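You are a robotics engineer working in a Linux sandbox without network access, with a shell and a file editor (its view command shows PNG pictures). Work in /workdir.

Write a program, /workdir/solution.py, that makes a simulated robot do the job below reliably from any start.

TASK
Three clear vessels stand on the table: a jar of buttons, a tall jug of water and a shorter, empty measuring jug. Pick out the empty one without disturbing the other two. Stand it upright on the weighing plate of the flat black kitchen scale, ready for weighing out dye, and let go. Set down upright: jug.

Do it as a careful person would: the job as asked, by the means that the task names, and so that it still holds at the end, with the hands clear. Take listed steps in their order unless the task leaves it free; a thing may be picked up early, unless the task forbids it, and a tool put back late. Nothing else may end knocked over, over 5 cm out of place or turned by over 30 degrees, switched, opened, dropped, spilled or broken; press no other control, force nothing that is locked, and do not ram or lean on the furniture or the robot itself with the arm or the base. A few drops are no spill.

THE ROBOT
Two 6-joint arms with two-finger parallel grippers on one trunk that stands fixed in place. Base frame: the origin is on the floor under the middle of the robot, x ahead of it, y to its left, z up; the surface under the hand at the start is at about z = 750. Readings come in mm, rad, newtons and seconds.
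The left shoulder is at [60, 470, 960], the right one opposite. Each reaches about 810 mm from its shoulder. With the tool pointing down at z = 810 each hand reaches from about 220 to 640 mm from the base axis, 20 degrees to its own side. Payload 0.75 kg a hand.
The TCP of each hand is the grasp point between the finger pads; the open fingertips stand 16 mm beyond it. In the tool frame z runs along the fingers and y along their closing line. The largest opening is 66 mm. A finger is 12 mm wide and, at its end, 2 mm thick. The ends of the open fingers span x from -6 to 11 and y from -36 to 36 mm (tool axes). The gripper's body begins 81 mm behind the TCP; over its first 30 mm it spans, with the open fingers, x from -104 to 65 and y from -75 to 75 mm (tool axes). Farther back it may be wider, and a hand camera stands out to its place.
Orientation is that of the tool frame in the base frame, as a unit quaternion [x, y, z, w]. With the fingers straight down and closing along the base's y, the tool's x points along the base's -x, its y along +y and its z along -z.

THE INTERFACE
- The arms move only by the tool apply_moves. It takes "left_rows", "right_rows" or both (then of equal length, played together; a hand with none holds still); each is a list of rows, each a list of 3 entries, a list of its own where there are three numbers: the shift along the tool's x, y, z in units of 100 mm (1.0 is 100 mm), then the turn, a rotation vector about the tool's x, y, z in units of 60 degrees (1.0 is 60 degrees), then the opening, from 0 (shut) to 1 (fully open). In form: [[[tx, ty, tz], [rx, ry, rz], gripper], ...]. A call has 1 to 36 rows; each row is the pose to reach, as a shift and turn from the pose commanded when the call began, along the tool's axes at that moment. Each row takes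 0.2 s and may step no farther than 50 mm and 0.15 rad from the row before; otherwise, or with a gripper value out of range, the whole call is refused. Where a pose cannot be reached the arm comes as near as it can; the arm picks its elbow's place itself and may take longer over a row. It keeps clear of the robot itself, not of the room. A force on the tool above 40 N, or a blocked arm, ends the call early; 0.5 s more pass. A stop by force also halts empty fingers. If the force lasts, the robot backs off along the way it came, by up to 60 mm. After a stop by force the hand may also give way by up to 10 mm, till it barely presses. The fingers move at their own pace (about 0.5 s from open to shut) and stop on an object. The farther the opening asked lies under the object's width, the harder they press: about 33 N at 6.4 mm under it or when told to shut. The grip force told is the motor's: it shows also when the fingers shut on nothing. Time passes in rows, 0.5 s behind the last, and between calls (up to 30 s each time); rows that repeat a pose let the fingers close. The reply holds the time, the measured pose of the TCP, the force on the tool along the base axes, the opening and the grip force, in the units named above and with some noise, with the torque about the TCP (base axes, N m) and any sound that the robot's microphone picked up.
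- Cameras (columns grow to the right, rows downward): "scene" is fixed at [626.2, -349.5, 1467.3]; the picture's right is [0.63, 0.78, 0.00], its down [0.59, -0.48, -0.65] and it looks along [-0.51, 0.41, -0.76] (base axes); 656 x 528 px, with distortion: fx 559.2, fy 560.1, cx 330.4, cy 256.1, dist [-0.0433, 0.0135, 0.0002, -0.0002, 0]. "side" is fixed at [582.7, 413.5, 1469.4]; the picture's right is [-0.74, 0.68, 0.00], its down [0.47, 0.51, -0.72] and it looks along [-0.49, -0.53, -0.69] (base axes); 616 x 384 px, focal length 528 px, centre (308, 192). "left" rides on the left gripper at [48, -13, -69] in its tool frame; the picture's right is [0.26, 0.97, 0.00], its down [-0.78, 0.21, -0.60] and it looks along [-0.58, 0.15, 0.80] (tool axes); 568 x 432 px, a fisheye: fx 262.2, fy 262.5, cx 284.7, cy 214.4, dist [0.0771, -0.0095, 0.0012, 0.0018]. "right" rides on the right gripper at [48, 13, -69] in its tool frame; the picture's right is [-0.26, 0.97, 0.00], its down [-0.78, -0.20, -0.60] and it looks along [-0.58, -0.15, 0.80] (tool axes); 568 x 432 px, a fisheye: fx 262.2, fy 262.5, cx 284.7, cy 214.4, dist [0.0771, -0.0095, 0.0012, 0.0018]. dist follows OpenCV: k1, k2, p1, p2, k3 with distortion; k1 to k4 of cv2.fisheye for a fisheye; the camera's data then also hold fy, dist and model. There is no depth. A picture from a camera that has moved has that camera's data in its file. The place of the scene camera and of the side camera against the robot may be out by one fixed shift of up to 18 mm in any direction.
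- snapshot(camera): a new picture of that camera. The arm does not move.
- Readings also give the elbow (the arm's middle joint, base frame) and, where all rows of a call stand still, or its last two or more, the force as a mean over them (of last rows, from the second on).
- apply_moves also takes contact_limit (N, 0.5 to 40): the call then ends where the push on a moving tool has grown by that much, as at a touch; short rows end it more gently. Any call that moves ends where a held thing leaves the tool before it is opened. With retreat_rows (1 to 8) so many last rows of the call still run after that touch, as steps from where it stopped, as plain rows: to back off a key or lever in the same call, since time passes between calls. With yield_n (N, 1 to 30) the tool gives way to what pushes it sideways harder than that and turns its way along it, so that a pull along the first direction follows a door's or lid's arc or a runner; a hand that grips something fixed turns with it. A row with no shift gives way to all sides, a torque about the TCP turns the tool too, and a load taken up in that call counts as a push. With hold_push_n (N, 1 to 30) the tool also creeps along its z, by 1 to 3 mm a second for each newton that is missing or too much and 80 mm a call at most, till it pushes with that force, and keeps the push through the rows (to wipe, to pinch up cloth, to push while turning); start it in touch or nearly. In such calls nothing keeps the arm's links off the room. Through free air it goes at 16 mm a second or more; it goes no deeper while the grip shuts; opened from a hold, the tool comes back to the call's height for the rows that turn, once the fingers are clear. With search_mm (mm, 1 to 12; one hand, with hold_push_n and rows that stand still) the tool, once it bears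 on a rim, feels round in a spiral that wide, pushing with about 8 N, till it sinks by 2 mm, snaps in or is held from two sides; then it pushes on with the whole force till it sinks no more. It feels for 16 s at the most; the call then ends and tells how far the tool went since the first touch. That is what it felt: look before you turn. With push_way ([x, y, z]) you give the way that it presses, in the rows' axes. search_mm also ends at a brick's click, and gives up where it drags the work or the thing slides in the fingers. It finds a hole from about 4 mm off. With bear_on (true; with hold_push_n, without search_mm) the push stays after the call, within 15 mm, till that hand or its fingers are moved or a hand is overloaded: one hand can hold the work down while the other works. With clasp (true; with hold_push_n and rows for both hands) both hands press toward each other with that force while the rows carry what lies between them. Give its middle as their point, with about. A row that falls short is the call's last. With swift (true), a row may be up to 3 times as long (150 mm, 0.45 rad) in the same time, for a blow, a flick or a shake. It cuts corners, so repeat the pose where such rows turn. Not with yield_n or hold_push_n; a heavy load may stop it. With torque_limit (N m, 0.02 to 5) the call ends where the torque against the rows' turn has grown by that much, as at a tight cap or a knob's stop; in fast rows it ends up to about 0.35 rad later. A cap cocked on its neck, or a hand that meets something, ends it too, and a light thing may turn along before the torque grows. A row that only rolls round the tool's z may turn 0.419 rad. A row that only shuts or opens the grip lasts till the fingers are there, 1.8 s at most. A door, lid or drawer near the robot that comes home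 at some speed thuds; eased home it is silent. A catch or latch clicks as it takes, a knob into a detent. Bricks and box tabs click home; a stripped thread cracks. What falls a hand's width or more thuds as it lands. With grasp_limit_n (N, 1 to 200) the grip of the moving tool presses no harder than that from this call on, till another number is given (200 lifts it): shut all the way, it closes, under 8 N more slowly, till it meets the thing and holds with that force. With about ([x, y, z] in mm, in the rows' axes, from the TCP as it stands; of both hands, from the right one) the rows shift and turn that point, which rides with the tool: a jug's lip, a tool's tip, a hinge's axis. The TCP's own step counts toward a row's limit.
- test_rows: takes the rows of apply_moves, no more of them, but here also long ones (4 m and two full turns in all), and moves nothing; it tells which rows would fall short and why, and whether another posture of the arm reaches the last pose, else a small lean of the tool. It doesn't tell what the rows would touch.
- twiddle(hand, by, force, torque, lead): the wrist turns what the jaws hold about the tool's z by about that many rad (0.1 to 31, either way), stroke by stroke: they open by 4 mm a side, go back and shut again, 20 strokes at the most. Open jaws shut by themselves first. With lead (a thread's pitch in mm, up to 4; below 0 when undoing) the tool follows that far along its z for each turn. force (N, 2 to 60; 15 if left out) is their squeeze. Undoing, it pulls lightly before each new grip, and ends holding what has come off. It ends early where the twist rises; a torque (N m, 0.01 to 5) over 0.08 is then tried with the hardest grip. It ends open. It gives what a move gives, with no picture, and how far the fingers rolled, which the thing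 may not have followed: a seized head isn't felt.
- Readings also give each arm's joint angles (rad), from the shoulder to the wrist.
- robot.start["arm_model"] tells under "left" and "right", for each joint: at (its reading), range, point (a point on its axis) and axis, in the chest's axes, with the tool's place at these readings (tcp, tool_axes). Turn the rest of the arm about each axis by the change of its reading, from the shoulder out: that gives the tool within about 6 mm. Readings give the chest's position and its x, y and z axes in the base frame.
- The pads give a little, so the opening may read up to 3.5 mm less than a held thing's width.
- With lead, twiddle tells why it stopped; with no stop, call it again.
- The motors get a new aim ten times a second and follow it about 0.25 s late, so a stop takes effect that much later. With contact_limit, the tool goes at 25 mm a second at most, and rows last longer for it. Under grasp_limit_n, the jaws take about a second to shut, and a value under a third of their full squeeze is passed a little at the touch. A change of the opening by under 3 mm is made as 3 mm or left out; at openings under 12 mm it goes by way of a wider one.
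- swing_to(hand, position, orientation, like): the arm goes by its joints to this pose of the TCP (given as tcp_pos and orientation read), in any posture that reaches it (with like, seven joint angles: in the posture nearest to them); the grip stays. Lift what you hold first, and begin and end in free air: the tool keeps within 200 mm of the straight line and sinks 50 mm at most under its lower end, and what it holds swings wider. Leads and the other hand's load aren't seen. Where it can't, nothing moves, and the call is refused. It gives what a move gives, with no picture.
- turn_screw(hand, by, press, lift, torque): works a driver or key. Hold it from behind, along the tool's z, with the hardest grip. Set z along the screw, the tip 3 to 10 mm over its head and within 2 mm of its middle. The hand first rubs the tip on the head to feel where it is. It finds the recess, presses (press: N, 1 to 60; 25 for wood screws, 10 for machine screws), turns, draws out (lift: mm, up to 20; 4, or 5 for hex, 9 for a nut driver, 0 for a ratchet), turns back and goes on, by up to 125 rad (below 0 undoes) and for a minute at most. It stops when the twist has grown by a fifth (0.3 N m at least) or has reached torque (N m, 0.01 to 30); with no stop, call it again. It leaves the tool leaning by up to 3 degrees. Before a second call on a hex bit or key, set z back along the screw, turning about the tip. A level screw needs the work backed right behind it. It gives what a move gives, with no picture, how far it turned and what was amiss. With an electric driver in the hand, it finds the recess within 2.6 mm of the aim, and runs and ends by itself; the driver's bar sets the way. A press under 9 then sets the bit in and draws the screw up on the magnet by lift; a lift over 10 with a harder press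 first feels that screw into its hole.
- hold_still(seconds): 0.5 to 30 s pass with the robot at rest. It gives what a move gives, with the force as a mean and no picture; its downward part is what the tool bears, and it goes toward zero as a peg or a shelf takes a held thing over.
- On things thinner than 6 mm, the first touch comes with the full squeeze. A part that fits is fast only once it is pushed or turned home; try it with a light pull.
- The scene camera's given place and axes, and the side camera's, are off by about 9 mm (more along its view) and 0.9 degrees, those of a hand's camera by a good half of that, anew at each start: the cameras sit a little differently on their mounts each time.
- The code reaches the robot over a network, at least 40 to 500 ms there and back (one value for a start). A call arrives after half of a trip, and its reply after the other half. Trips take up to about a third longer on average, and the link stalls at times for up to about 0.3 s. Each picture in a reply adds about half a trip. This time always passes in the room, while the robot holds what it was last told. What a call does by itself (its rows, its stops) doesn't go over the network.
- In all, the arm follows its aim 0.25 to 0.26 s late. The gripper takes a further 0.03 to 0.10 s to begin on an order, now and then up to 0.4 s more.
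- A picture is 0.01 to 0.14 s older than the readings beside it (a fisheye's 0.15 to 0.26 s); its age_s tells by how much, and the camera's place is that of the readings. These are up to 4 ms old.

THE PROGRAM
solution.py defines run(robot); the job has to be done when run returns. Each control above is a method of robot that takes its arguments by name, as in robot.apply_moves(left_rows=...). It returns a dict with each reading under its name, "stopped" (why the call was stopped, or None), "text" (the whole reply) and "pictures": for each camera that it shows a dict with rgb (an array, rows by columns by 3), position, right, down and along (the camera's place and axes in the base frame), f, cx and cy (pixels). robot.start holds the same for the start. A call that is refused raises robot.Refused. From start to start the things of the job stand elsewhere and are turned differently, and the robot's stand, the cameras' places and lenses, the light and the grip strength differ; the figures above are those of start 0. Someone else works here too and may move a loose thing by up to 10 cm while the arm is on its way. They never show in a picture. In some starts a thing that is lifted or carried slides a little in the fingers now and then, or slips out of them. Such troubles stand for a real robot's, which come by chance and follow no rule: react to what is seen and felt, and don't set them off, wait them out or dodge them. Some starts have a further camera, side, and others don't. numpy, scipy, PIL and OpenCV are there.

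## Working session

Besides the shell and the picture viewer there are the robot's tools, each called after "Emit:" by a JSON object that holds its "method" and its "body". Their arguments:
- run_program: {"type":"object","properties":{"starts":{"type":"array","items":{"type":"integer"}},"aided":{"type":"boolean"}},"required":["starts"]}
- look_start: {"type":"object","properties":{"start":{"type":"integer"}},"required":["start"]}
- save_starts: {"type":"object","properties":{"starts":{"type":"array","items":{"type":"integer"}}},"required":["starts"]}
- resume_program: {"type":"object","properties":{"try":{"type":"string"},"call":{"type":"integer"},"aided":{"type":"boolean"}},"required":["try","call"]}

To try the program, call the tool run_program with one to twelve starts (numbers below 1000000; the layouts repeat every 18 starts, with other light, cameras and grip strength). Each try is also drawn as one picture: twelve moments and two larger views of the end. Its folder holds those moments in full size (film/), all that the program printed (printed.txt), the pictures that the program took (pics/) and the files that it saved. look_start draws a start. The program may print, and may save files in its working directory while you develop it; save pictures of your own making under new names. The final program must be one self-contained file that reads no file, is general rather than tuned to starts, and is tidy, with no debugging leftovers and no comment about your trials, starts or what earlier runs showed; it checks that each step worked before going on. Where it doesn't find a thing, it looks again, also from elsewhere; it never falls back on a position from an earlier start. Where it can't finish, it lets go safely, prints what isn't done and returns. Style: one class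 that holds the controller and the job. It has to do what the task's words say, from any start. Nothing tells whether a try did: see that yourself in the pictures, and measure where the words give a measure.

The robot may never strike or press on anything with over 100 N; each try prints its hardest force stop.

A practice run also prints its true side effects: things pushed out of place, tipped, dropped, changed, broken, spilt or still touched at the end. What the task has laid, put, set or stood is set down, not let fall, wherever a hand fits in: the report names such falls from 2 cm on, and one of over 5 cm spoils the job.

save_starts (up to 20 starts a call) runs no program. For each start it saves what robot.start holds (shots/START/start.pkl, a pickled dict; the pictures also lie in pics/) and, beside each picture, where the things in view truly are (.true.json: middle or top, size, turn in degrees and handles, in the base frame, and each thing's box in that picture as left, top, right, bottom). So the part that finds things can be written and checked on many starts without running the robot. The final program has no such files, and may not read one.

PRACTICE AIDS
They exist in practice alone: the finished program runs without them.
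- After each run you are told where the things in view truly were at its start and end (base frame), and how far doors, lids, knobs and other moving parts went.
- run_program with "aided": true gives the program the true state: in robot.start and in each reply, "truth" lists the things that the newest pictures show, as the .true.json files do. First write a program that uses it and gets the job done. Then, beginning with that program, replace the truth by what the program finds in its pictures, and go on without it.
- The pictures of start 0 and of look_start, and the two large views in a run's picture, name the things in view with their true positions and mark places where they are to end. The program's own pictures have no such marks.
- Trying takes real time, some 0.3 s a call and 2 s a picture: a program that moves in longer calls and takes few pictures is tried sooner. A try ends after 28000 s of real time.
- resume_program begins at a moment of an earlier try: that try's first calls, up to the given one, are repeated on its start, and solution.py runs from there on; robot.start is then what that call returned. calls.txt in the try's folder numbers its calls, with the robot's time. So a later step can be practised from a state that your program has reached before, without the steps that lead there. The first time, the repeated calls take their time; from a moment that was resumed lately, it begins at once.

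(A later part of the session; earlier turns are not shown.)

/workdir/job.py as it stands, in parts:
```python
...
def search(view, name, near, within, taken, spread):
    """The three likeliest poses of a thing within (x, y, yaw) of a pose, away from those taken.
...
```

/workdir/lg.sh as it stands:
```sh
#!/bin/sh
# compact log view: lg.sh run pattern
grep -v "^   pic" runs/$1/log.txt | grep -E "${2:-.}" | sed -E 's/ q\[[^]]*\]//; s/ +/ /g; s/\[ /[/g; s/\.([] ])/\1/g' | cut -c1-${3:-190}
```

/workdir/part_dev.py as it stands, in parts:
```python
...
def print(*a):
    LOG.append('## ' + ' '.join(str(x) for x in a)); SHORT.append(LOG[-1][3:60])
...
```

Emit:
{"method": "resume_program", "body": {"try": "012_start110", "call": 20, "aided": true}}

```text
start 110: the program ran to its end; ended at 132 s after 53 calls; force stops 1, the hardest at 40 N; side effects: none; picture: runs/014_start110/film.png
truly, at the start (base frame, mm): dye jug middle [283.0, 213.0, 822.0], turned 45.0 degrees; kitchen scale pan top [338.0, -140.0, 768.0], turned -90.0 degrees; lid middle [340.0, 40.0, 917.0], turned -90.0 degrees; button jar middle [340.0, 40.0, 832.0], turned -90.0 degrees; kitchen scale middle [320.0, -140.0, 759.0], turned -90.0 degrees; button middle [352.0, 19.0, 757.0], turned -110.0 degrees; button middle [328.0, 19.0, 757.0], turned -160.0 degrees; kitchen scale tare button middle [234.0, -195.0, 769.0], slid to -0.0 (shut 0.0, open 2.0); button middle [340.0, 40.0, 757.0], turned 0.0 degrees; water jug middle [364.0, 420.0, 855.0], turned 0.0 degrees; button middle [364.0, 40.0, 757.0], turned -60.0 degrees; button middle [316.0, 40.0, 757.0], turned 150.0 degrees; button middle [352.0, 61.0, 757.0], turned 50.0 degrees; button middle [328.0,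 61.0, 757.0], turned 100.0 degrees; row counter count key middle [459.0, 214.0, 771.0], slid to -0.0 (shut 0.0, open 2.0); row counter reset key middle [459.0, 180.0, 771.0], slid to -0.0 (shut 0.0, open 2.0)
truly, at the end (base frame, mm): dye jug middle [352.0, -120.0, 840.0], turned 73.0 degrees; kitchen scale pan top [338.0, -140.0, 768.0], turned -90.0 degrees; lid middle [340.0, 40.0, 917.0], turned -90.0 degrees; kitchen scale tare button middle [234.0, -195.0, 769.0], slid to -0.0 (shut 0.0, open 2.0); button jar middle [340.0, 40.0, 832.0], turned -90.0 degrees; water jug middle [364.0, 420.0, 855.0], turned 0.0 degrees; kitchen scale middle [320.0, -140.0, 759.0], turned -90.0 degrees; warp beam middle [533.0, -238.0, 764.0], turned to -0.0 degrees (shut 0.0, open -14.0); row counter count key middle [459.0, 214.0, 771.0], slid to -0.0 (shut 0.0, open 2.0); row counter reset key middle [459.0, 180.0, 771.0], slid to -0.0 (shut 0.0, open 2.0); button middle [328.0, 61.0, 757.0], turned 100.0 degrees; button middle [352.0, 61.0, 757.0], turned 50.0 degrees; button middle [316.0, 40.0, 757.0], turned 150.0 degrees; row counter middle [470.0, 200.0, 759.0], turned -90.0 degrees; button middle [340.0, 40.0, 757.0], turned 0.0 degrees; button middle [364.0, 40.0, 757.0], turned -60.0 degrees
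truly, parts that move: kitchen scale tare button slides from 0 (shut) to 2 (open) mm: -0 at the start, -0 to -0 on the way, -0 at the end; row counter count key slides from 0 (shut) to 2 (open) mm: -0 at the start, -0 to -0 on the way, -0 at the end; row counter reset key slides from 0 (shut) to 2 (open) mm: -0 at the start, -0 to -0 on the way, -0 at the end; warp beam turns from 0 (shut) to -14 (open) degrees: -0 at the start, -0 to -0 on the way, -0 at the end; warp beam wing nut turns from 0 (shut) to 180 (open) degrees: 0 at the start, 0 to 0 on the way, 0 at the end
Done: the empty jug stands on the weighing plate.
```

```bash
cd /workdir && ./lg.sh 014_start110 "." 230 | head -60
```

```text
42.2 l set_grip n3 [265 320 1074] e[-0.2 0.2 1.1] r[0 -0.3 -0.1] F[0 -2 -6] w0.0 g25.5 JUG [289.6 146.9 750 ] y44 t0 
43.8 l set_grip n3 [265 321 1075] e[0.4 0.5 0.4] r[-0.1 -0 0.2] F[3 -2 -5] w65.7 g0.1 JUG [289.6 146.9 750 ] y44 t0 
48.7 l survey.view_from.reach n22 [300 390 1150] e[-3.9 0.4 4.5] r[-0.5 -1.4 -0.1] F[-7 3 -10] w65.7 g0.0 JUG [289.6 146.9 750 ] y44 t0 
51.2 l survey.view_from.reach n9 [290 210 1150] e[1.6 0 -1.9] r[0.3 0.1 0.1] F[-10 13 -13] w65.7 g0.0 JUG [289.6 146.9 750 ] y44 t0 
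56.3 r survey.view_from.reach n22 [290 -100 1150] e[-1.4 -1.6 -1.4] r[-0.1 0 0.2] F[-11 -19 -17] w66.0 g0.1 JUG [289.6 146.9 750 ] y44 t0 
 find [0.5s] scale v2 0.88 [328 -148 -4] | v1 0.72 [350 -141 6]
 find [2.8s] jug v1 0.72 [289 139 51] | v0 0.62 [304 147 54] | v2 0.48 [302 157 46]
 find [1.1s] jug on black 
 find [0.6s] jar v1 0.85 [350 38 4] | v2 0.74 [371 77 6] | v0 0.72 [368 48 -1]
 find [2.2s] pitcher v1 0.67 [324 435 9] | v0 0.66 [335 422 3]
 fit_together [0.1s] scale [331.1 -139.7 749.1 0 0 1.5] jug [289.8 150.3 751 0.1 -0.2 47.9] jar [345.7 45.6 751 -0 0 -9.8] pitcher [330.7 427.2 749.4 -0.1 0.1 0.9]
 plan_carry [0.4s] tilt 40.0 h [-120 -98 -76 -62 -64 -67 -72 -77 -82 -89] gap 31 reach 0 bend 0 lift 85.0 rad 160 cost 241
69.0 r watch_scale.reach n22 [404 -289 1057] e[-1.4 1.4 0.4] r[-0.2 0.1 -0.2] F[-14 -4 -6] w66.0 g0.0 JUG [289.6 146.9 750 ] y44 t0 
74.2 l approach.reach n23 [280 249 995] e[1.6 0.7 3.7] r[-0.3 -0.9 0.2] F[1 -1 5] w65.7 g0.1 JUG [289.6 146.9 750 ] y44 t0 
 jug_under_hand [0.4s] [306.8 154.4 751 0.1 -0.2 47.9]
76.1 l approach.reach n4 [280 222 949] e[-0.3 1.5 0.6] r[0.3 0.5 -0.5] F[3 0 7] w65.7 g0.1 JUG [289.6 146.9 750 ] y44 t0 
 jug_under_hand [0.4s] [306 156 751 0.1 -0.2 47.9]
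81.2 l pinch n13 [251 174 876] e[-0.2 -1.5 0.9] r[-0.1 0.1 -0 ] F[4 0 6] w65.7 g0.0 JUG [289.6 146.9 750 ] y44 t0 
82.7 l pinch.set_grip n3 [251 173 877] e[-0.8 0.8 -2.2] r[0.3 0.1 0.3] F[-1 1 3] w6.8 g32.5 JUG [299.9 149 756 ] y56 t8 
84.7 l carry.reach n7 [251 174 960] e[-3.2 1.8 -14.3] r[1.1 1.7 0 ] F[-1 -1 -13] w6.6 g33.1 JUG [297.9 152 825 ] y56 t6 
85.7 l carry.reach n2 [251 174 960] e[0.1 -0.4 0.3] r[0 0.1 0.2] F[-0 -1 -13] w6.6 g33.0 JUG [301.9 149 841 ] y56 t8 
87.2 l carry.reach n5 [273 202 960] e[1.2 -2.7 5.3] r[-0.5 -0.3 -0.7] F[12 -9 -3] w6.6 g32.9 JUG [331.7 193.9 847 ] y77 t9 
89.0 l carry.reach n6 [342 173 960] e[-2.2 4.4 6.1] r[-0.5 -0.7 0.6] F[-10 9 -2] w2.7 g32.9 JUG [400 176.5 847 ] y86 t16 
91.0 l carry.reach n7 [405 129 960] e[-0.2 0.6 -1.5] r[0.2 0.3 -0 ] F[-10 10 -1] w2.7 g33.1 JUG [463.5 143.7 840 ] y100 t15 
92.7 l carry.reach n6 [443 80 960] e[1.3 -0.8 1.5] r[0 -0.5 0.3] F[-13 13 -4] w2.7 g32.8 JUG [503.3 90.7 843 ] y99 t16 
94.3 l carry.reach n5 [457 21 960] e[0.2 -0.3 -1.1] r[0.1 0.1 0.1] F[-14 15 -5] w2.5 g32.9 JUG [516.8 25.5 838 ] y93 t18 
96.1 l carry.reach n6 [445 -38 960] e[-0.4 0.3 0.1] r[0.1 0 0.1] F[-16 18 -5] w2.5 g33.2 JUG [505.7 -37.5 839 ] y89 t18 
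97.9 l carry.reach n6 [409 -87 960] e[1.6 0.4 -0.4] r[0.1 -0 -0.3] F[-16 22 -6] w2.5 g33.4 JUG [471.2 -92.4 838 ] y83 t18 
99.7 l carry.reach n6 [355 -119 960] e[-0.3 -0.3 0 ] r[0.1 0.1 -0.1] F[-14 24 -5] w2.2 g33.0 JUG [414.7 -134.1 834 ] y77 t20 
101.4 l carry.reach n6 [292 -152 937] e[0.5 -0.7 2.7] r[-0.2 -0.4 0.2] F[-6 15 -2] w2.2 g32.9 JUG [350.3 -173.7 814 ] y71 t20 
 find [0.1s] scale v0 0.84 [327 -137 -4]
 find [0.4s] jug on black 
 held_jug_and_plate [0.4s] None
103.5 r centre.watch_scale.reach n5 [459 -264 1087] e[0.2 -0.2 0.5] r[0.3 0.2 -0.3] F[-20 -8 -12] w66.0 g0.0 JUG [350.3 -173.7 813 ] y71 t20 
 find [0.1s] scale v0 0.83 [325 -135 -4]
 find [0.3s] jug on black 
 held_jug_and_plate [0.4s] None
107.0 r centre.watch_scale.reach n12 [319 -329 1107] e[3.4 -0.7 -4.7] r[-0.3 0.7 0.7] F[12 3 7] w66.0 g0.1 JUG [350.3 -173.7 813 ] y71 t20 
 find [0.1s] scale v0 0.79 [339 -145 -4]
 find [0.4s] jug on black v0 0.55 [363 -192 64]
 fit_together [0.0s] scale [337.8 -144.7 749 0 -0 -4.4] jug [366.4 -206.6 829.3 -19.8 -3.8 64.4]
 held_jug_and_plate [0.4s] off [10.6 -60.6 62.3] tip [-19.8 -3.8]
109.0 l centre.reach n5 [289 -133 938] e[0.7 -0.2 -2.6] r[-0.1 0 -0.3] F[-11 25 -6] w2.2 g33.1 JUG [347.8 -135.9 807 ] y73 t1 
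 find [0.1s] scale v0 0.76 [331 -146 -4]
 find [0.4s] jug on black v0 0.50 [368 -129 70]
 fit_together [0.0s] scale [332.3 -146.8 749 0 -0 -4.3] jug [361.9 -146.3 812 -1.1 -1.8 70.5]
 held_jug_and_plate [0.5s] off [11.6 1.8 44.9] tip [-1.1 -1.8]
110.8 l centre.reach n3 [278 -136 935] e[-0.6 1.5 -27 ] r[2.4 0.7 -0 ] F[16 -36 0] w2.2 g33.1 JUG [334.8 -133.9 780 ] y73 t3 
112.1 l centre.reach n4 [278 -136 935] e[-0.6 0 -0.8] r[0.2 0.1 -0 ] F[12 -31 0] w2.2 g32.9 JUG [335.8 -137.9 806 ] y73 t1 
 find [0.1s] scale v0 0.78 [337 -145 -4]
 find [0.4s] jug on black v0 0.51 [354 -131 71]
 fit_together [0.0s] scale [338.2 -145.2 749 0 -0 -4 ] jug [353.6 -146.7 812.8 -0.7 -2.5 71.3]
 held_jug_and_plate [0.5s] off [-2.6 -0.3 45.8] tip [-0.7 -2.5]
114.1 l set_down n3 [280 -135 925] e[-1.9 -1.3 0.9] r[-0.1 0.1 0.1] F[-2 5 -2] w2.2 g33.4 JUG [335.8 -137.9 797 ] y73 t1 stopped in row 3 (left hand): the force on the tool passed its limit at 40 N (the readings are from after the
115.2 l set_down n3 [280 -135 916] e[-1.3 0.5 -7.3] r[0.7 0.5 0.2] F[9 -22 3] w2.2 g33.2 JUG [336.8 -135.9 780 ] y73 t1 stops so far: 1, the hardest at 40 N
116.4 l set_down n3 [280 -135 901] e[-0.1 -0.4 -2.5] r[0.3 -0 -0.1] F[12 -33 4] w2.2 g32.6 JUG [337.8 -137.9 770 ] y73 t2 stops so far: 1, the hardest at 40 N
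117.3 l set_down n2 [280 -135 894] e[0 -0.1 3.6] r[-0.5 -0.3 -0 ] F[12 -31 6] w2.2 g32.8 JUG [338.8 -137.9 770 ] y73 t1 stops so far: 1, the hardest at 40 N
118.3 l set_down n2 [280 -135 894] e[0.5 0.1 7.2] r[-0.6 -0.2 0 ] F[-12 28 -6] w2.2 g33.1 JUG [338.8 -137.9 773 ] y73 t1 stops so far: 1, the hardest at 40 N
119.3 l set_down n2 [281 -135 912] e[-0.4 0.3 -1.3] r[0.1 0.1 -0.2] F[-11 28 -6] w2.2 g33.2 JUG [338.8 -136.9 782 ] y73 t1 stops so far: 1, the hardest at 40 N
120.8 l withdraw.set_grip n3 [280 -135 910] e[1.1 -0.4 4.1] r[-0.3 -0.3 -0 ] F[-2 4 0] w65.5 g0.0 JUG [347.8 -133.9 768 ] y73 t0 stops so far: 1, the hardest at 40 N
```

View /workdir/runs/014_start110/film.png

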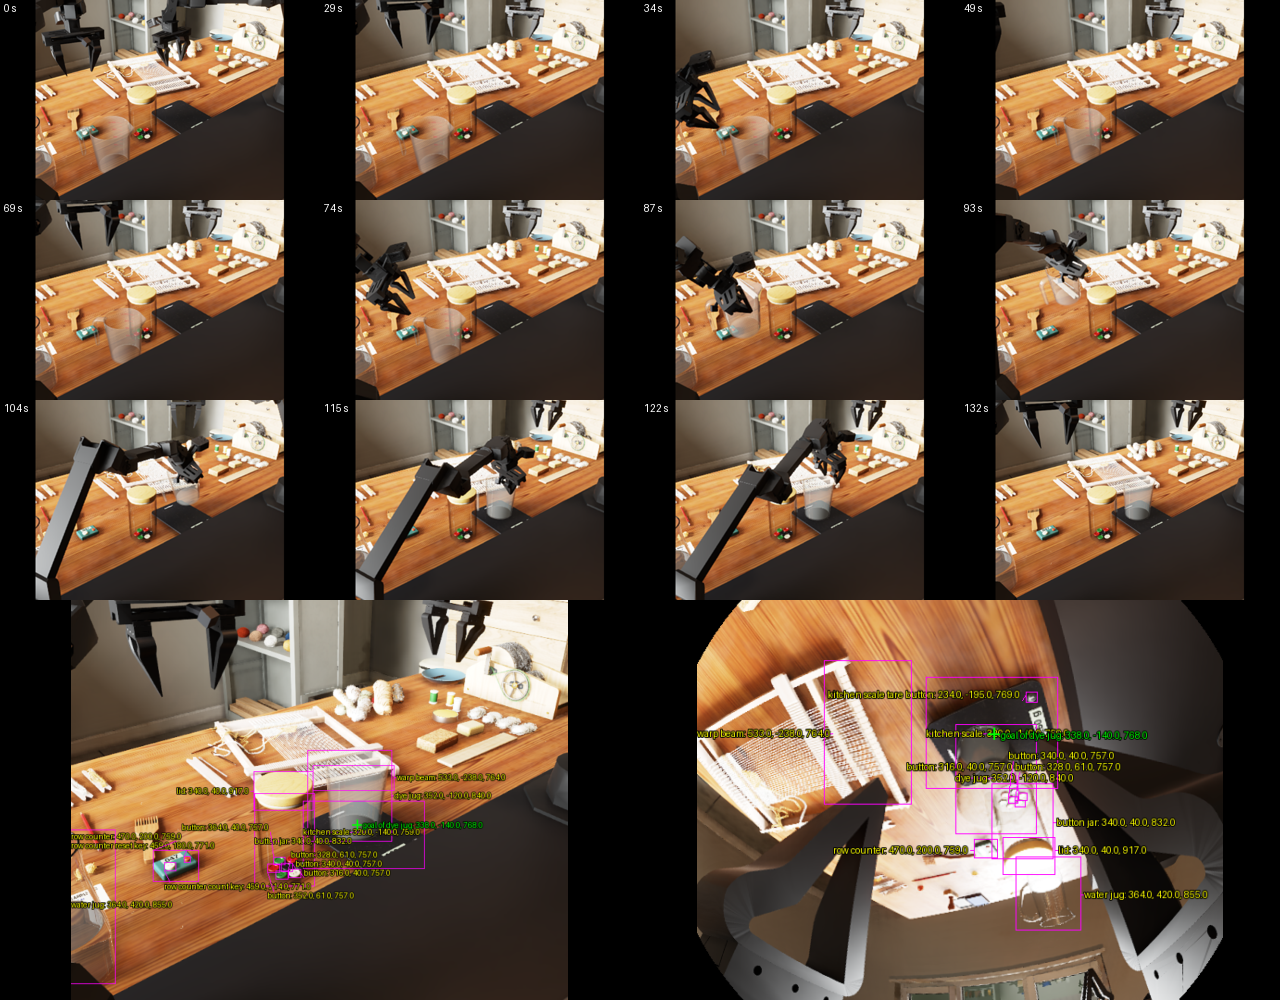

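```bash
cd /workdir && cat > t30.py <<'EOF'
import re,glob,sys,numpy as np
np.set_printoptions(suppress=True,precision=0,linewidth=200)
def nums(s): return np.array([float(x) for x in re.findall(r'-?\d+\.?\d*',s)])
def parse(l):
    m=re.match(r'([\d.]+) ([lr]) (\S+) n(\d+) \[([^\]]*)\] e\[([^\]]*)\] r\[([^\]]*)\] F\[([^\]]*)\] w([\d.-]+) g([\d.-]+) q\[([^\]]*)\] JUG \[([^\]]*)\] y(-?\d+) t(\d+)',l)
    if not m: return None
    return dict(t=float(m[1]),h=m[2],st=m[3],want=nums(m[5]),tcp=nums(m[5])+nums(m[6]),F=nums(m[8]),w=float(m[9]),g=float(m[10]),jug=nums(m[12]),yaw=float(m[13]),tilt=float(m[14]),l=l)
def b(d): return np.array([np.cos(np.radians(d)),np.sin(np.radians(d)),0])
if __name__=='__main__':
  for pat in sys.argv[1:]:
    for d in sorted(glob.glob('runs/'+pat)):
        try: L=open(d+'/log.txt').read().split('\n')
        except: continue
        prev=None
        for i,l in enumerate(L):
            if 'plan_carry' in l and 'tilt' in l:
                tilt=float(re.search(r'tilt ([\d.]+)',l)[1]); H=nums(re.search(r'h \[([^\]]*)\]',l)[1]); out=''; lastc=None; sd=[]
            p=parse(l)
            if not p or p['h']!='l': continue
            if p['st']=='pinch.set_grip':
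                rel=prev['tcp']-prev['jug']; a0=3+10*np.tan(np.radians(tilt))
                out=f"{d[5:]} t{tilt:.0f} h{H[0]:4.0f} hdl{(prev['yaw']-H[0]+180)%360-180:5.0f} ah{rel@b(H[0])-a0:4.0f} rad{rel@b(H[0]-90)-57.5:4.0f} w{p['w']:4.1f} g{p['g']:.0f} mv{(p['jug']-prev['jug'])@b(H[0]):4.0f}{(p['jug']-prev['jug'])@b(H[0]-90):4.0f} t{p['tilt']:.0f}"
                r0=p['jug']-p['tcp']; r0=np.array([r0@b(H[0]),r0@b(H[0]-90),r0[2]])
            if p['st']=='carry.reach': lastc=p
            if p['st']=='set_down': sd.append(p)
            if p['st']=='withdraw.set_grip' and sd:
                r=lastc['jug']-lastc['tcp']; r=np.array([r@b(H[-1]),r@b(H[-1]-90),r[2]])
                print(out,f"| w{lastc['w']:4.1f} t{lastc['tilt']:2.0f} d{r-r0} | rel {sd[-2]['jug'][2]-768:.0f}>{sd[-1]['jug'][2]-768:.0f} t{sd[-2]['tilt']:.0f}>{sd[-1]['tilt']:.0f} shift{np.linalg.norm((p['jug']-sd[-1]['jug'])[:2]):.0f}"); sd=[]
            prev=p
EOF
python t30.py '008*' '010*' '011*' '013*' '014*'
```

```text
008_start19 t50 h -80 hdl   -3 ah   5 rad   5 w10.0 g24 mv   1   2 t0 | w 9.6 t 4 d[-10.   5. -12.] | rel 2>2 t2>2 shift1
008_start20 t40 h-110 hdl  155 ah  -3 rad  -7 w 8.4 g24 mv  -1   0 t1 | w 2.4 t19 d[30. -8. -2.] | rel 3>4 t3>3 shift5
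008_start21 t50 h -30 hdl   12 ah   9 rad   8 w10.3 g33 mv   6  14 t2 | w10.3 t 2 d[-36.  40.   0.] | rel -15>-15 t2>2 shift1
008_start21 t50 h -45 hdl   22 ah   7 rad   7 w 9.1 g33 mv   5  12 t2 | w 8.4 t 6 d[ 8. -4. 10.] | rel 2>2 t2>1 shift1
008_start23 t40 h   0 hdl   10 ah   4 rad   5 w 7.6 g32 mv  -3   4 t2 | w 4.8 t12 d[22. -0. 12.] | rel 2>3 t2>2 shift1
008_start24 t45 h -10 hdl -173 ah   1 rad -11 w 8.8 g24 mv  -1  -3 t6 | w 8.8 t 7 d[ 4. -4. -0.] | rel 2>2 t3>3 shift2
008_start25 t20 h -10 hdl    8 ah   4 rad   6 w 4.0 g28 mv  -0   3 t0 | w 3.7 t 5 d[6. 8. 2.] | rel 1>1 t1>1 shift0
010_start26 t45 h -80 hdl  168 ah -15 rad   5 w 5.5 g33 mv  -8   1 t5 | w 5.2 t 5 d[2. 1. 1.] | rel 1>1 t1>1 shift1
010_start27 t40 h -95 hdl  167 ah   9 rad   3 w 8.0 g33 mv   8  11 t2 | w 8.0 t 5 d[-3. -6. -2.] | rel 1>1 t1>1 shift0
010_start28 t40 h -90 hdl  168 ah   2 rad  -2 w 8.0 g22 mv   1   4 t2 | w 3.4 t12 d[22. -4.  2.] | rel 2>2 t2>2 shift2
010_start29 t20 h -50 hdl -177 ah  -3 rad   8 w 2.7 g33 mv  12  10 t6 | w 2.6 t 4 d[-5. -4. -7.] | rel 5>5 t7>7 shift6
010_start30 t20 h -10 hdl    8 ah  -5 rad   6 w 3.4 g20 mv  -1   5 t2 | w 3.4 t 2 d[-5.  6. -7.] | rel 0>1 t0>0 shift0
010_start31 t40 h -15 hdl   -5 ah   6 rad   1 w 8.6 g33 mv   4   1 t3 | w 4.6 t12 d[20. -4.  5.] | rel 2>2 t1>1 shift1
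010_start32 t40 h -60 hdl    0 ah  -4 rad   4 w 7.8 g29 mv  -8   6 t2 | w 3.1 t11 d[21. -6.  2.] | rel 1>1 t1>1 shift1
010_start34 t50 h -85 hdl   -6 ah   3 rad  11 w 9.8 g32 mv   2   7 t3 | w 9.8 t 5 d[-11.   3.  -8.] | rel 3>3 t4>4 shift3
010_start35 t40 h -30 hdl    7 ah  -9 rad  -1 w 8.1 g25 mv  -6  10 t3 | w 5.9 t 5 d[10. -6. -5.] | rel 2>2 t1>2 shift1
010_start39 t50 h  20 hdl    1 ah   1 rad   8 w10.5 g27 mv  -1  13 t3 | w 9.0 t 9 d[10. -1. 11.] | rel 1>1 t1>1 shift1
011_start36 t35 h -20 hdl -157 ah  -2 rad   9 w 4.5 g33 mv   1   9 t3 | w 4.2 t 4 d[ 3. -1.  1.] | rel 2>2 t3>2 shift2
011_start37 t50 h -80 hdl   -3 ah  11 rad   9 w10.6 g33 mv   6   6 t0 | w 9.4 t 3 d[-5.  4. -8.] | rel 2>2 t2>1 shift2
011_start40 t30 h  30 hdl -169 ah  -9 rad   2 w 3.7 g21 mv  -1   4 t3 | w 2.7 t 3 d[-1. -2. -9.] | rel 2>2 t3>3 shift3
011_start47 t20 h -50 hdl -177 ah   0 rad   5 w 2.6 g27 mv  12   9 t4 | w 2.6 t 7 d[-4. -7. -3.] | rel 1>1 t1>1 shift1
011_start51 t50 h -60 hdl -117 ah   5 rad  -4 w 8.8 g22 mv  14  18 t9 | w 8.8 t11 d[ 7. -8.  8.] | rel 1>1 t1>0 shift1
011_start55 t50 h -80 hdl   -3 ah   9 rad  12 w 9.9 g33 mv   4   9 t0 | w 9.7 t 4 d[-10.   4. -13.] | rel 2>1 t2>2 shift1
011_start57 t50 h  20 hdl    1 ah  -1 rad  -2 w10.6 g24 mv  -5   3 t1 | w10.4 t 2 d[ 3. -2.  6.] | rel 12>9 t2>3 shift5
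011_start75 t50 h-135 hdl  128 ah   4 rad   5 w 5.9 g22 mv  -4   9 t1 | w 3.4 t10 d[ 15.  -3. -16.] | rel 1>2 t1>1 shift1
013_start102 t20 h -10 hdl    6 ah   5 rad   5 w 2.7 g33 mv  12   2 t4 | w 2.7 t 2 d[-4.  4. -5.] | rel 2>2 t2>2 shift2
013_start110 t40 h-110 hdl  155 ah -13 rad -12 w 7.6 g33 mv  -5  -7 t6 | w 3.4 t21 d[28. -4.  1.] | rel 13>19 t5>5 shift14
014_start110 t40 h-120 hdl  164 ah -14 rad -11 w 6.8 g32 mv  -7  -8 t8 | w 2.2 t20 d[25. -2. -7.] | rel 5>14 t1>1 shift9
```

```bash
cd /workdir && for r in 013_start110 011_start57 010_start29; do echo $r; grep -E "centre|held_jug|set_down|withdraw.set" runs/$r/log.txt | sed -E 's/ +/ /g; s/\[ /[/g; s/\.([] ])/\1/g; s/ w[0-9.]+ g[0-9.]+//' | cut -c1-170; done
```

```text
013_start110
 held_jug_and_plate [1.4s] off [25.6 -77.1 15.8] tip [-19.7 -5.5]
61.8 l centre.reach n7 [272 -135 991] e[1.5 -2 -11.9] r[-3 -0.6 0 ] F[-5 14 -2] q[1 0.3 0.2 1.5 -0.4] JUG [330.7 -146.9 853 ] y55 t4 left hand out of reach, approached as
62.5 l centre.reach n3 [272 -135 991] e[1.2 -1.1 -22.9] r[-1.9 -0.1 0 ] F[5 -12 2] q[1 0.3 0.2 1.5 -0.4] JUG [329.7 -144.9 842 ] y55 t3 left hand out of reach, approached
63.4 l centre.reach n4 [272 -135 991] e[0.4 0.1 -18.2] r[-1.9 -0.3 0.2] F[-4 11 -5] q[1 0.3 0.2 1.5 -0.4] JUG [328.7 -143.9 847 ] y55 t3 left hand out of reach, approache
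 held_jug_and_plate [1.4s] off [-5.8 -11.4 84 ] tip [-5.9 -1.5]
66.8 l centre.reach n6 [278 -123 934] e[-2.3 -0.2 -18 ] r[1.8 0.4 -0.4] F[15 -37 0] q[0.9 0.7 0.2 1.2 -0.4] JUG [332.5 -132.7 790 ] y54 t1 
68.0 l centre.reach n3 [278 -123 934] e[0.5 0.5 0.5] r[-0.1 0.1 -0 ] F[7 -21 -3] q[0.8 0.7 0.2 1.2 -0.4] JUG [335.3 -135.6 809 ] y53 t5 
 held_jug_and_plate [1.5s] off [1.3 -5.2 46.4] tip [-6 -1.9]
70.9 l set_down n3 [278 -117 924] e[-0.4 -0.3 0.6] r[-0.1 0.1 0.2] F[13 -34 -0] q[0.8 0.8 0.2 1.2 -0.4] JUG [334.3 -130.6 799 ] y53 t5 
72.0 l set_down n3 [278 -117 915] e[0.4 -0.5 3.7] r[-0.3 -0.3 -0 ] F[13 -30 2] q[0.8 0.8 0.2 1.2 -0.5] JUG [335.1 -131.4 794 ] y52 t5 
73.2 l set_down n3 [278 -117 909] e[0.2 -0.4 4.3] r[-0.4 -0.1 -0.2] F[2 -10 -4] q[0.8 0.9 0.2 1.1 -0.5] JUG [334.1 -131.4 788 ] y52 t5 
74.4 l set_down n3 [278 -117 903] e[0.4 -0.9 5.1] r[-0.6 -0.3 -0.2] F[9 -21 2] q[0.8 0.9 0.2 1.1 -0.5] JUG [335.1 -132.4 783 ] y52 t6 
75.5 l set_down n3 [278 -117 900] e[0.1 0.3 5.8] r[-0.4 -0 0.2] F[7 -15 2] q[0.8 0.9 0.2 1.1 -0.5] JUG [334.1 -130.4 781 ] y52 t5 
76.5 l set_down n2 [278 -117 921] e[-0.9 1.5 -8.7] r[0.6 0.5 0.2] F[-6 14 -8] q[0.8 0.9 0.2 1.1 -0.4] JUG [333.3 -128.6 787 ] y53 t5 
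78.0 l withdraw.set_grip n3 [277 -116 912] e[1.7 -0.3 3.2] r[0 -0.5 -0.1] F[2 -5 -2] q[0.8 0.8 0.2 1.1 -0.4] JUG [338.7 -141.1 768 ] y50 t0 
011_start57
 held_jug_and_plate [1.5s] off [-1.9 -4 49.9] tip [-1 -4.4]
68.7 l centre.reach n3 [299 -209 936] e[-1.4 -2.7 0.5] r[-0.3 -0.1 0 ] F[-14 31 -4] q[1 0.7 0.4 0.8 -0.6] JUG [345.7 -191.7 813 ] y-81 t2 
 held_jug_and_plate [1.4s] off [-1.6 -3.1 49.1] tip [0.5 -0.8]
72.4 l set_down n3 [299 -208 926] e[-0.4 -1 -3.5] r[0.2 0.4 -0.1] F[6 -13 3] q[1 0.7 0.4 0.7 -0.6] JUG [346.7 -189.7 799 ] y-81 t3 
73.8 l set_down n3 [299 -208 913] e[1.1 -0.1 -1.1] r[-0 -0.2 -0.2] F[6 -13 1] q[1 0.7 0.4 0.7 -0.6] JUG [348.7 -188.7 789 ] y-81 t2 
75.2 l set_down n3 [299 -208 902] e[-0.1 0.1 5.3] r[-0.1 0 -0.2] F[-1 5 3] q[1 0.8 0.5 0.7 -0.6] JUG [346.7 -188.7 784 ] y-81 t2 
76.5 l set_down n3 [299 -208 899] e[1.4 0.2 3.9] r[-0.5 -0.2 0.2] F[3 -5 4] q[1 0.8 0.5 0.6 -0.6] JUG [348.5 -189.7 780 ] y-80 t2 
77.6 l set_down n2 [301 -208 912] e[-0.3 1.8 -11.8] r[0.8 0.4 0.2] F[-11 23 -3] q[1 0.8 0.5 0.7 -0.6] JUG [347.5 -186.7 777 ] y-80 t3 
80.2 l withdraw.set_grip n3 [300 -206 900] e[-1.2 -0.3 0.3] r[-0.1 0.1 -0.3] F[7 -14 2] q[1 0.8 0.5 0.7 -0.6] JUG [342.5 -187.7 768 ] y-80 t0 
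010_start29
 held_jug_and_plate [1.5s] off [12.3 3.7 31.6] tip [-0.3 -4.2]
69.7 l centre.reach n3 [277 -71 936] e[-2.1 2.5 -9.6] r[1.1 0.5 -0.2] F[1 2 -12] q[0.7 1.1 0.2 1.1 -0.7] JUG [330 -84.6 800 ] y70 t4 
71.2 l centre.reach n3 [277 -71 936] e[-0.5 -0.2 -0.7] r[0.2 -0.1 -0.1] F[0 -0 -10] q[0.6 1.1 0.2 1.2 -0.7] JUG [333 -88.6 810 ] y70 t5 
 held_jug_and_plate [1.5s] off [-0.5 -0.2 44 ] tip [-0.2 -4.6]
75.2 l set_down n2 [277 -71 928] e[0.4 -2.3 8.1] r[-0.9 -0.2 0.2] F[10 -22 -0] q[0.6 1.1 0.2 1.1 -0.7] JUG [333 -90.6 811 ] y70 t5 
76.6 l set_down n3 [278 -74 924] e[0.1 -0.4 5.5] r[-0.5 -0.4 -0 ] F[9 -21 2] q[0.6 1.1 0.2 1.1 -0.7] JUG [333 -91.6 805 ] y70 t5 
78.0 l set_down n3 [278 -74 918] e[0.1 -0.2 5 ] r[-0.5 -0.1 -0.1] F[7 -16 3] q[0.6 1.1 0.2 1.1 -0.7] JUG [333 -92.6 798 ] y70 t5 
79.4 l set_down n3 [278 -74 911] e[0 -0.7 5.4] r[-0.4 -0.2 -0.1] F[4 -9 3] q[0.6 1.1 0.2 1 -0.7] JUG [332.8 -94.5 792 ] y69 t6 
80.8 l set_down n3 [278 -75 906] e[0.3 -0.7 6.4] r[-0.5 -0.1 -0.1] F[3 -6 5] q[0.6 1.1 0.2 1 -0.7] JUG [333.8 -95.5 788 ] y69 t6 
82.2 l set_down n3 [278 -76 904] e[0.2 -0.4 2.2] r[-0.2 -0.1 0.1] F[-0 -3 3] q[0.6 1.2 0.2 1 -0.7] JUG [333.8 -95.5 782 ] y69 t6 
83.6 l set_down n3 [278 -76 900] e[-0.1 0.4 0.2] r[-0.1 -0.1 0 ] F[1 -4 5] q[0.7 1.2 0.2 1 -0.7] JUG [332.8 -95.5 776 ] y69 t6 
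84.8 l set_down n2 [278 -76 896] e[0.7 -0.5 0.8] r[0 0 0] F[1 -4 6] q[0.7 1.2 0.2 1 -0.7] JUG [333.8 -96.5 773 ] y69 t6 
86.0 l set_down n2 [279 -76 893] e[0.2 -1.1 4.1] r[-0.3 -0.2 -0 ] F[4 -10 12] q[0.7 1.2 0.2 1 -0.7] JUG [333.8 -97.5 773 ] y69 t7 
87.2 l set_down n2 [279 -77 893] e[0.6 -1.1 3.6] r[-0.5 -0.3 -0 ] F[4 -9 14] q[0.7 1.2 0.2 0.9 -0.7] JUG [334.8 -99.5 773 ] y69 t7 
88.5 l set_down n2 [280 -78 905] e[-0.7 0.1 -7.5] r[0.2 0.1 -0 ] F[-5 8 0] q[0.7 1.2 0.2 0.9 -0.7] JUG [334.8 -99.5 773 ] y69 t7 
90.3 l withdraw.set_grip n3 [279 -78 897] e[-0.1 0.9 -0.8] r[0.2 0.1 -0 ] F[-2 4 2] q[0.7 1.2 0.2 1 -0.7] JUG [339.9 -103.1 768 ] y65 t0 
```

```bash
cd /workdir && cat > t31.py <<'EOF'
from t30 import *
np.set_printoptions(precision=1)
for pat in sys.argv[1:]:
    for d in sorted(glob.glob('runs/'+pat)):
        try: L=open(d+'/log.txt').read().split('\n')
        except: continue
        prev=None; touch=None; sd=[]
        for l in L:
            if 'held_jug_and_plate' in l and 'off' in l:
                touch=prev['tcp'][2]-nums(l.split('off')[1])[2]
            p=parse(l)
            if not p or p['h']!='l': continue
            if p['st']=='set_down' and touch: sd.append(f"{p['tcp'][2]-touch:.0f}/{prev['tcp'][2]-p['tcp'][2]:.1f}/{p['jug'][2]-768-48*np.sin(np.radians(p['tilt'])):.0f}")
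            if p['st']=='withdraw.set_grip' and sd: print(d[5:],' '.join(sd[-7:])); sd=[]
            prev=p
EOF
echo "est height / sunk / true clearance"; python t31.py '008*' '010*' '011*' '013*' '014*'
```

```text
est height / sunk / true clearance
008_start19 32/6.0/23 22/9.5/13 17/5.3/8 9/7.8/0 9/0.0/1 9/-0.2/0 10/-0.6/0
008_start20 37/8.4/14 24/13.4/1 21/2.3/0 21/0.1/0 21/0.2/0 21/-0.3/0 21/0.0/1
008_start21 30/8.9/22 20/9.6/13 12/8.3/4 8/3.1/2 8/0.2/0 9/-0.3/0 8/0.7/1
008_start23 44/1.7/31 32/11.7/19 19/13.5/6 14/5.1/0 13/0.6/1 13/0.0/0 13/0.2/1
008_start24 30/12.5/22 19/11.7/10 11/7.4/3 8/3.7/0 8/-0.3/0 8/-0.6/-1 8/0.9/-1
008_start25 30/12.1/20 19/11.0/9 12/7.0/2 9/3.2/0 9/-0.2/0 8/0.4/0 8/-0.1/0
010_start26 19/13.5/13 13/5.3/8 9/4.5/3 5/3.9/0 5/0.0/0 5/0.0/0 5/0.0/0
010_start27 21/2.7/14 16/4.9/10 9/6.7/3 6/2.9/1 6/0.0/1 7/-0.4/0 6/0.3/0
010_start28 20/10.4/15 13/7.4/8 7/5.4/3 5/2.1/0 5/-0.3/0 4/1.1/0 4/0.0/0
010_start29 21/4.0/15 15/6.2/9 9/6.0/3 6/3.4/-0 6/-0.3/-1 5/0.5/-1 6/-0.9/-1
010_start30 15/10.2/8 10/4.8/3 7/3.0/1 5/1.6/0 4/1.2/1 4/0.1/0 4/-0.4/1
010_start31 23/12.5/15 14/9.4/6 9/4.6/2 6/2.4/1 6/0.5/1 6/-0.1/1 6/0.0/1
010_start32 17/12.7/15 11/6.7/8 6/4.8/3 2/3.3/0 2/0.0/0 3/-0.1/0 2/0.1/0
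010_start34 46/2.1/35 35/11.2/24 23/12.4/12 14/8.7/3 10/3.5/-0 11/-0.7/-0 11/0.2/-0
010_start35 27/12.8/23 17/10.5/13 10/6.7/6 6/4.0/2 6/0.6/1 4/1.2/1 5/-0.3/0
010_start39 20/2.4/13 12/8.2/5 11/0.7/5 6/4.5/1 7/-0.9/1 7/0.7/0 6/0.6/0
011_start36 17/10.2/15 9/8.1/8 5/4.0/4 2/3.2/0 2/0.3/0 1/0.4/-1 2/-0.6/0
011_start37 25/8.7/21 14/10.4/10 6/8.9/1 3/2.4/0 3/-0.1/1 2/1.1/0 2/0.3/1
011_start40 39/7.7/26 29/9.1/18 19/10.1/7 11/8.0/0 12/-0.7/0 12/0.2/-1 11/0.9/-1
011_start47 15/10.1/12 10/5.6/5 6/4.0/1 3/2.1/0 3/0.7/0 3/-0.1/0 3/0.1/0
011_start51 17/11.0/15 11/5.8/8 6/5.7/3 3/2.3/0 3/0.3/1 4/-0.8/0 4/0.3/1
011_start55 30/0.1/22 22/8.5/14 10/11.7/2 9/0.9/2 7/2.3/-1 5/1.8/0 5/-0.2/-1
011_start57 35/14.0/28 24/10.6/19 20/4.6/14 16/4.4/10 13/2.7/6
011_start75 18/27.3/15 3/15.8/1 2/0.6/0 2/-0.2/0 3/-1.1/1
013_start102 28/-0.6/20 16/12.0/7 13/3.5/4 8/4.6/0 8/-0.2/0 8/0.4/0 8/0.2/0
013_start110 36/9.9/27 31/5.9/22 25/5.4/16 20/5.2/10 18/2.3/9 24/-6.5/15
014_start110 37/8.3/28 20/17.2/11 10/10.2/0 9/0.9/1 13/-3.6/4 22/-9.5/13
```

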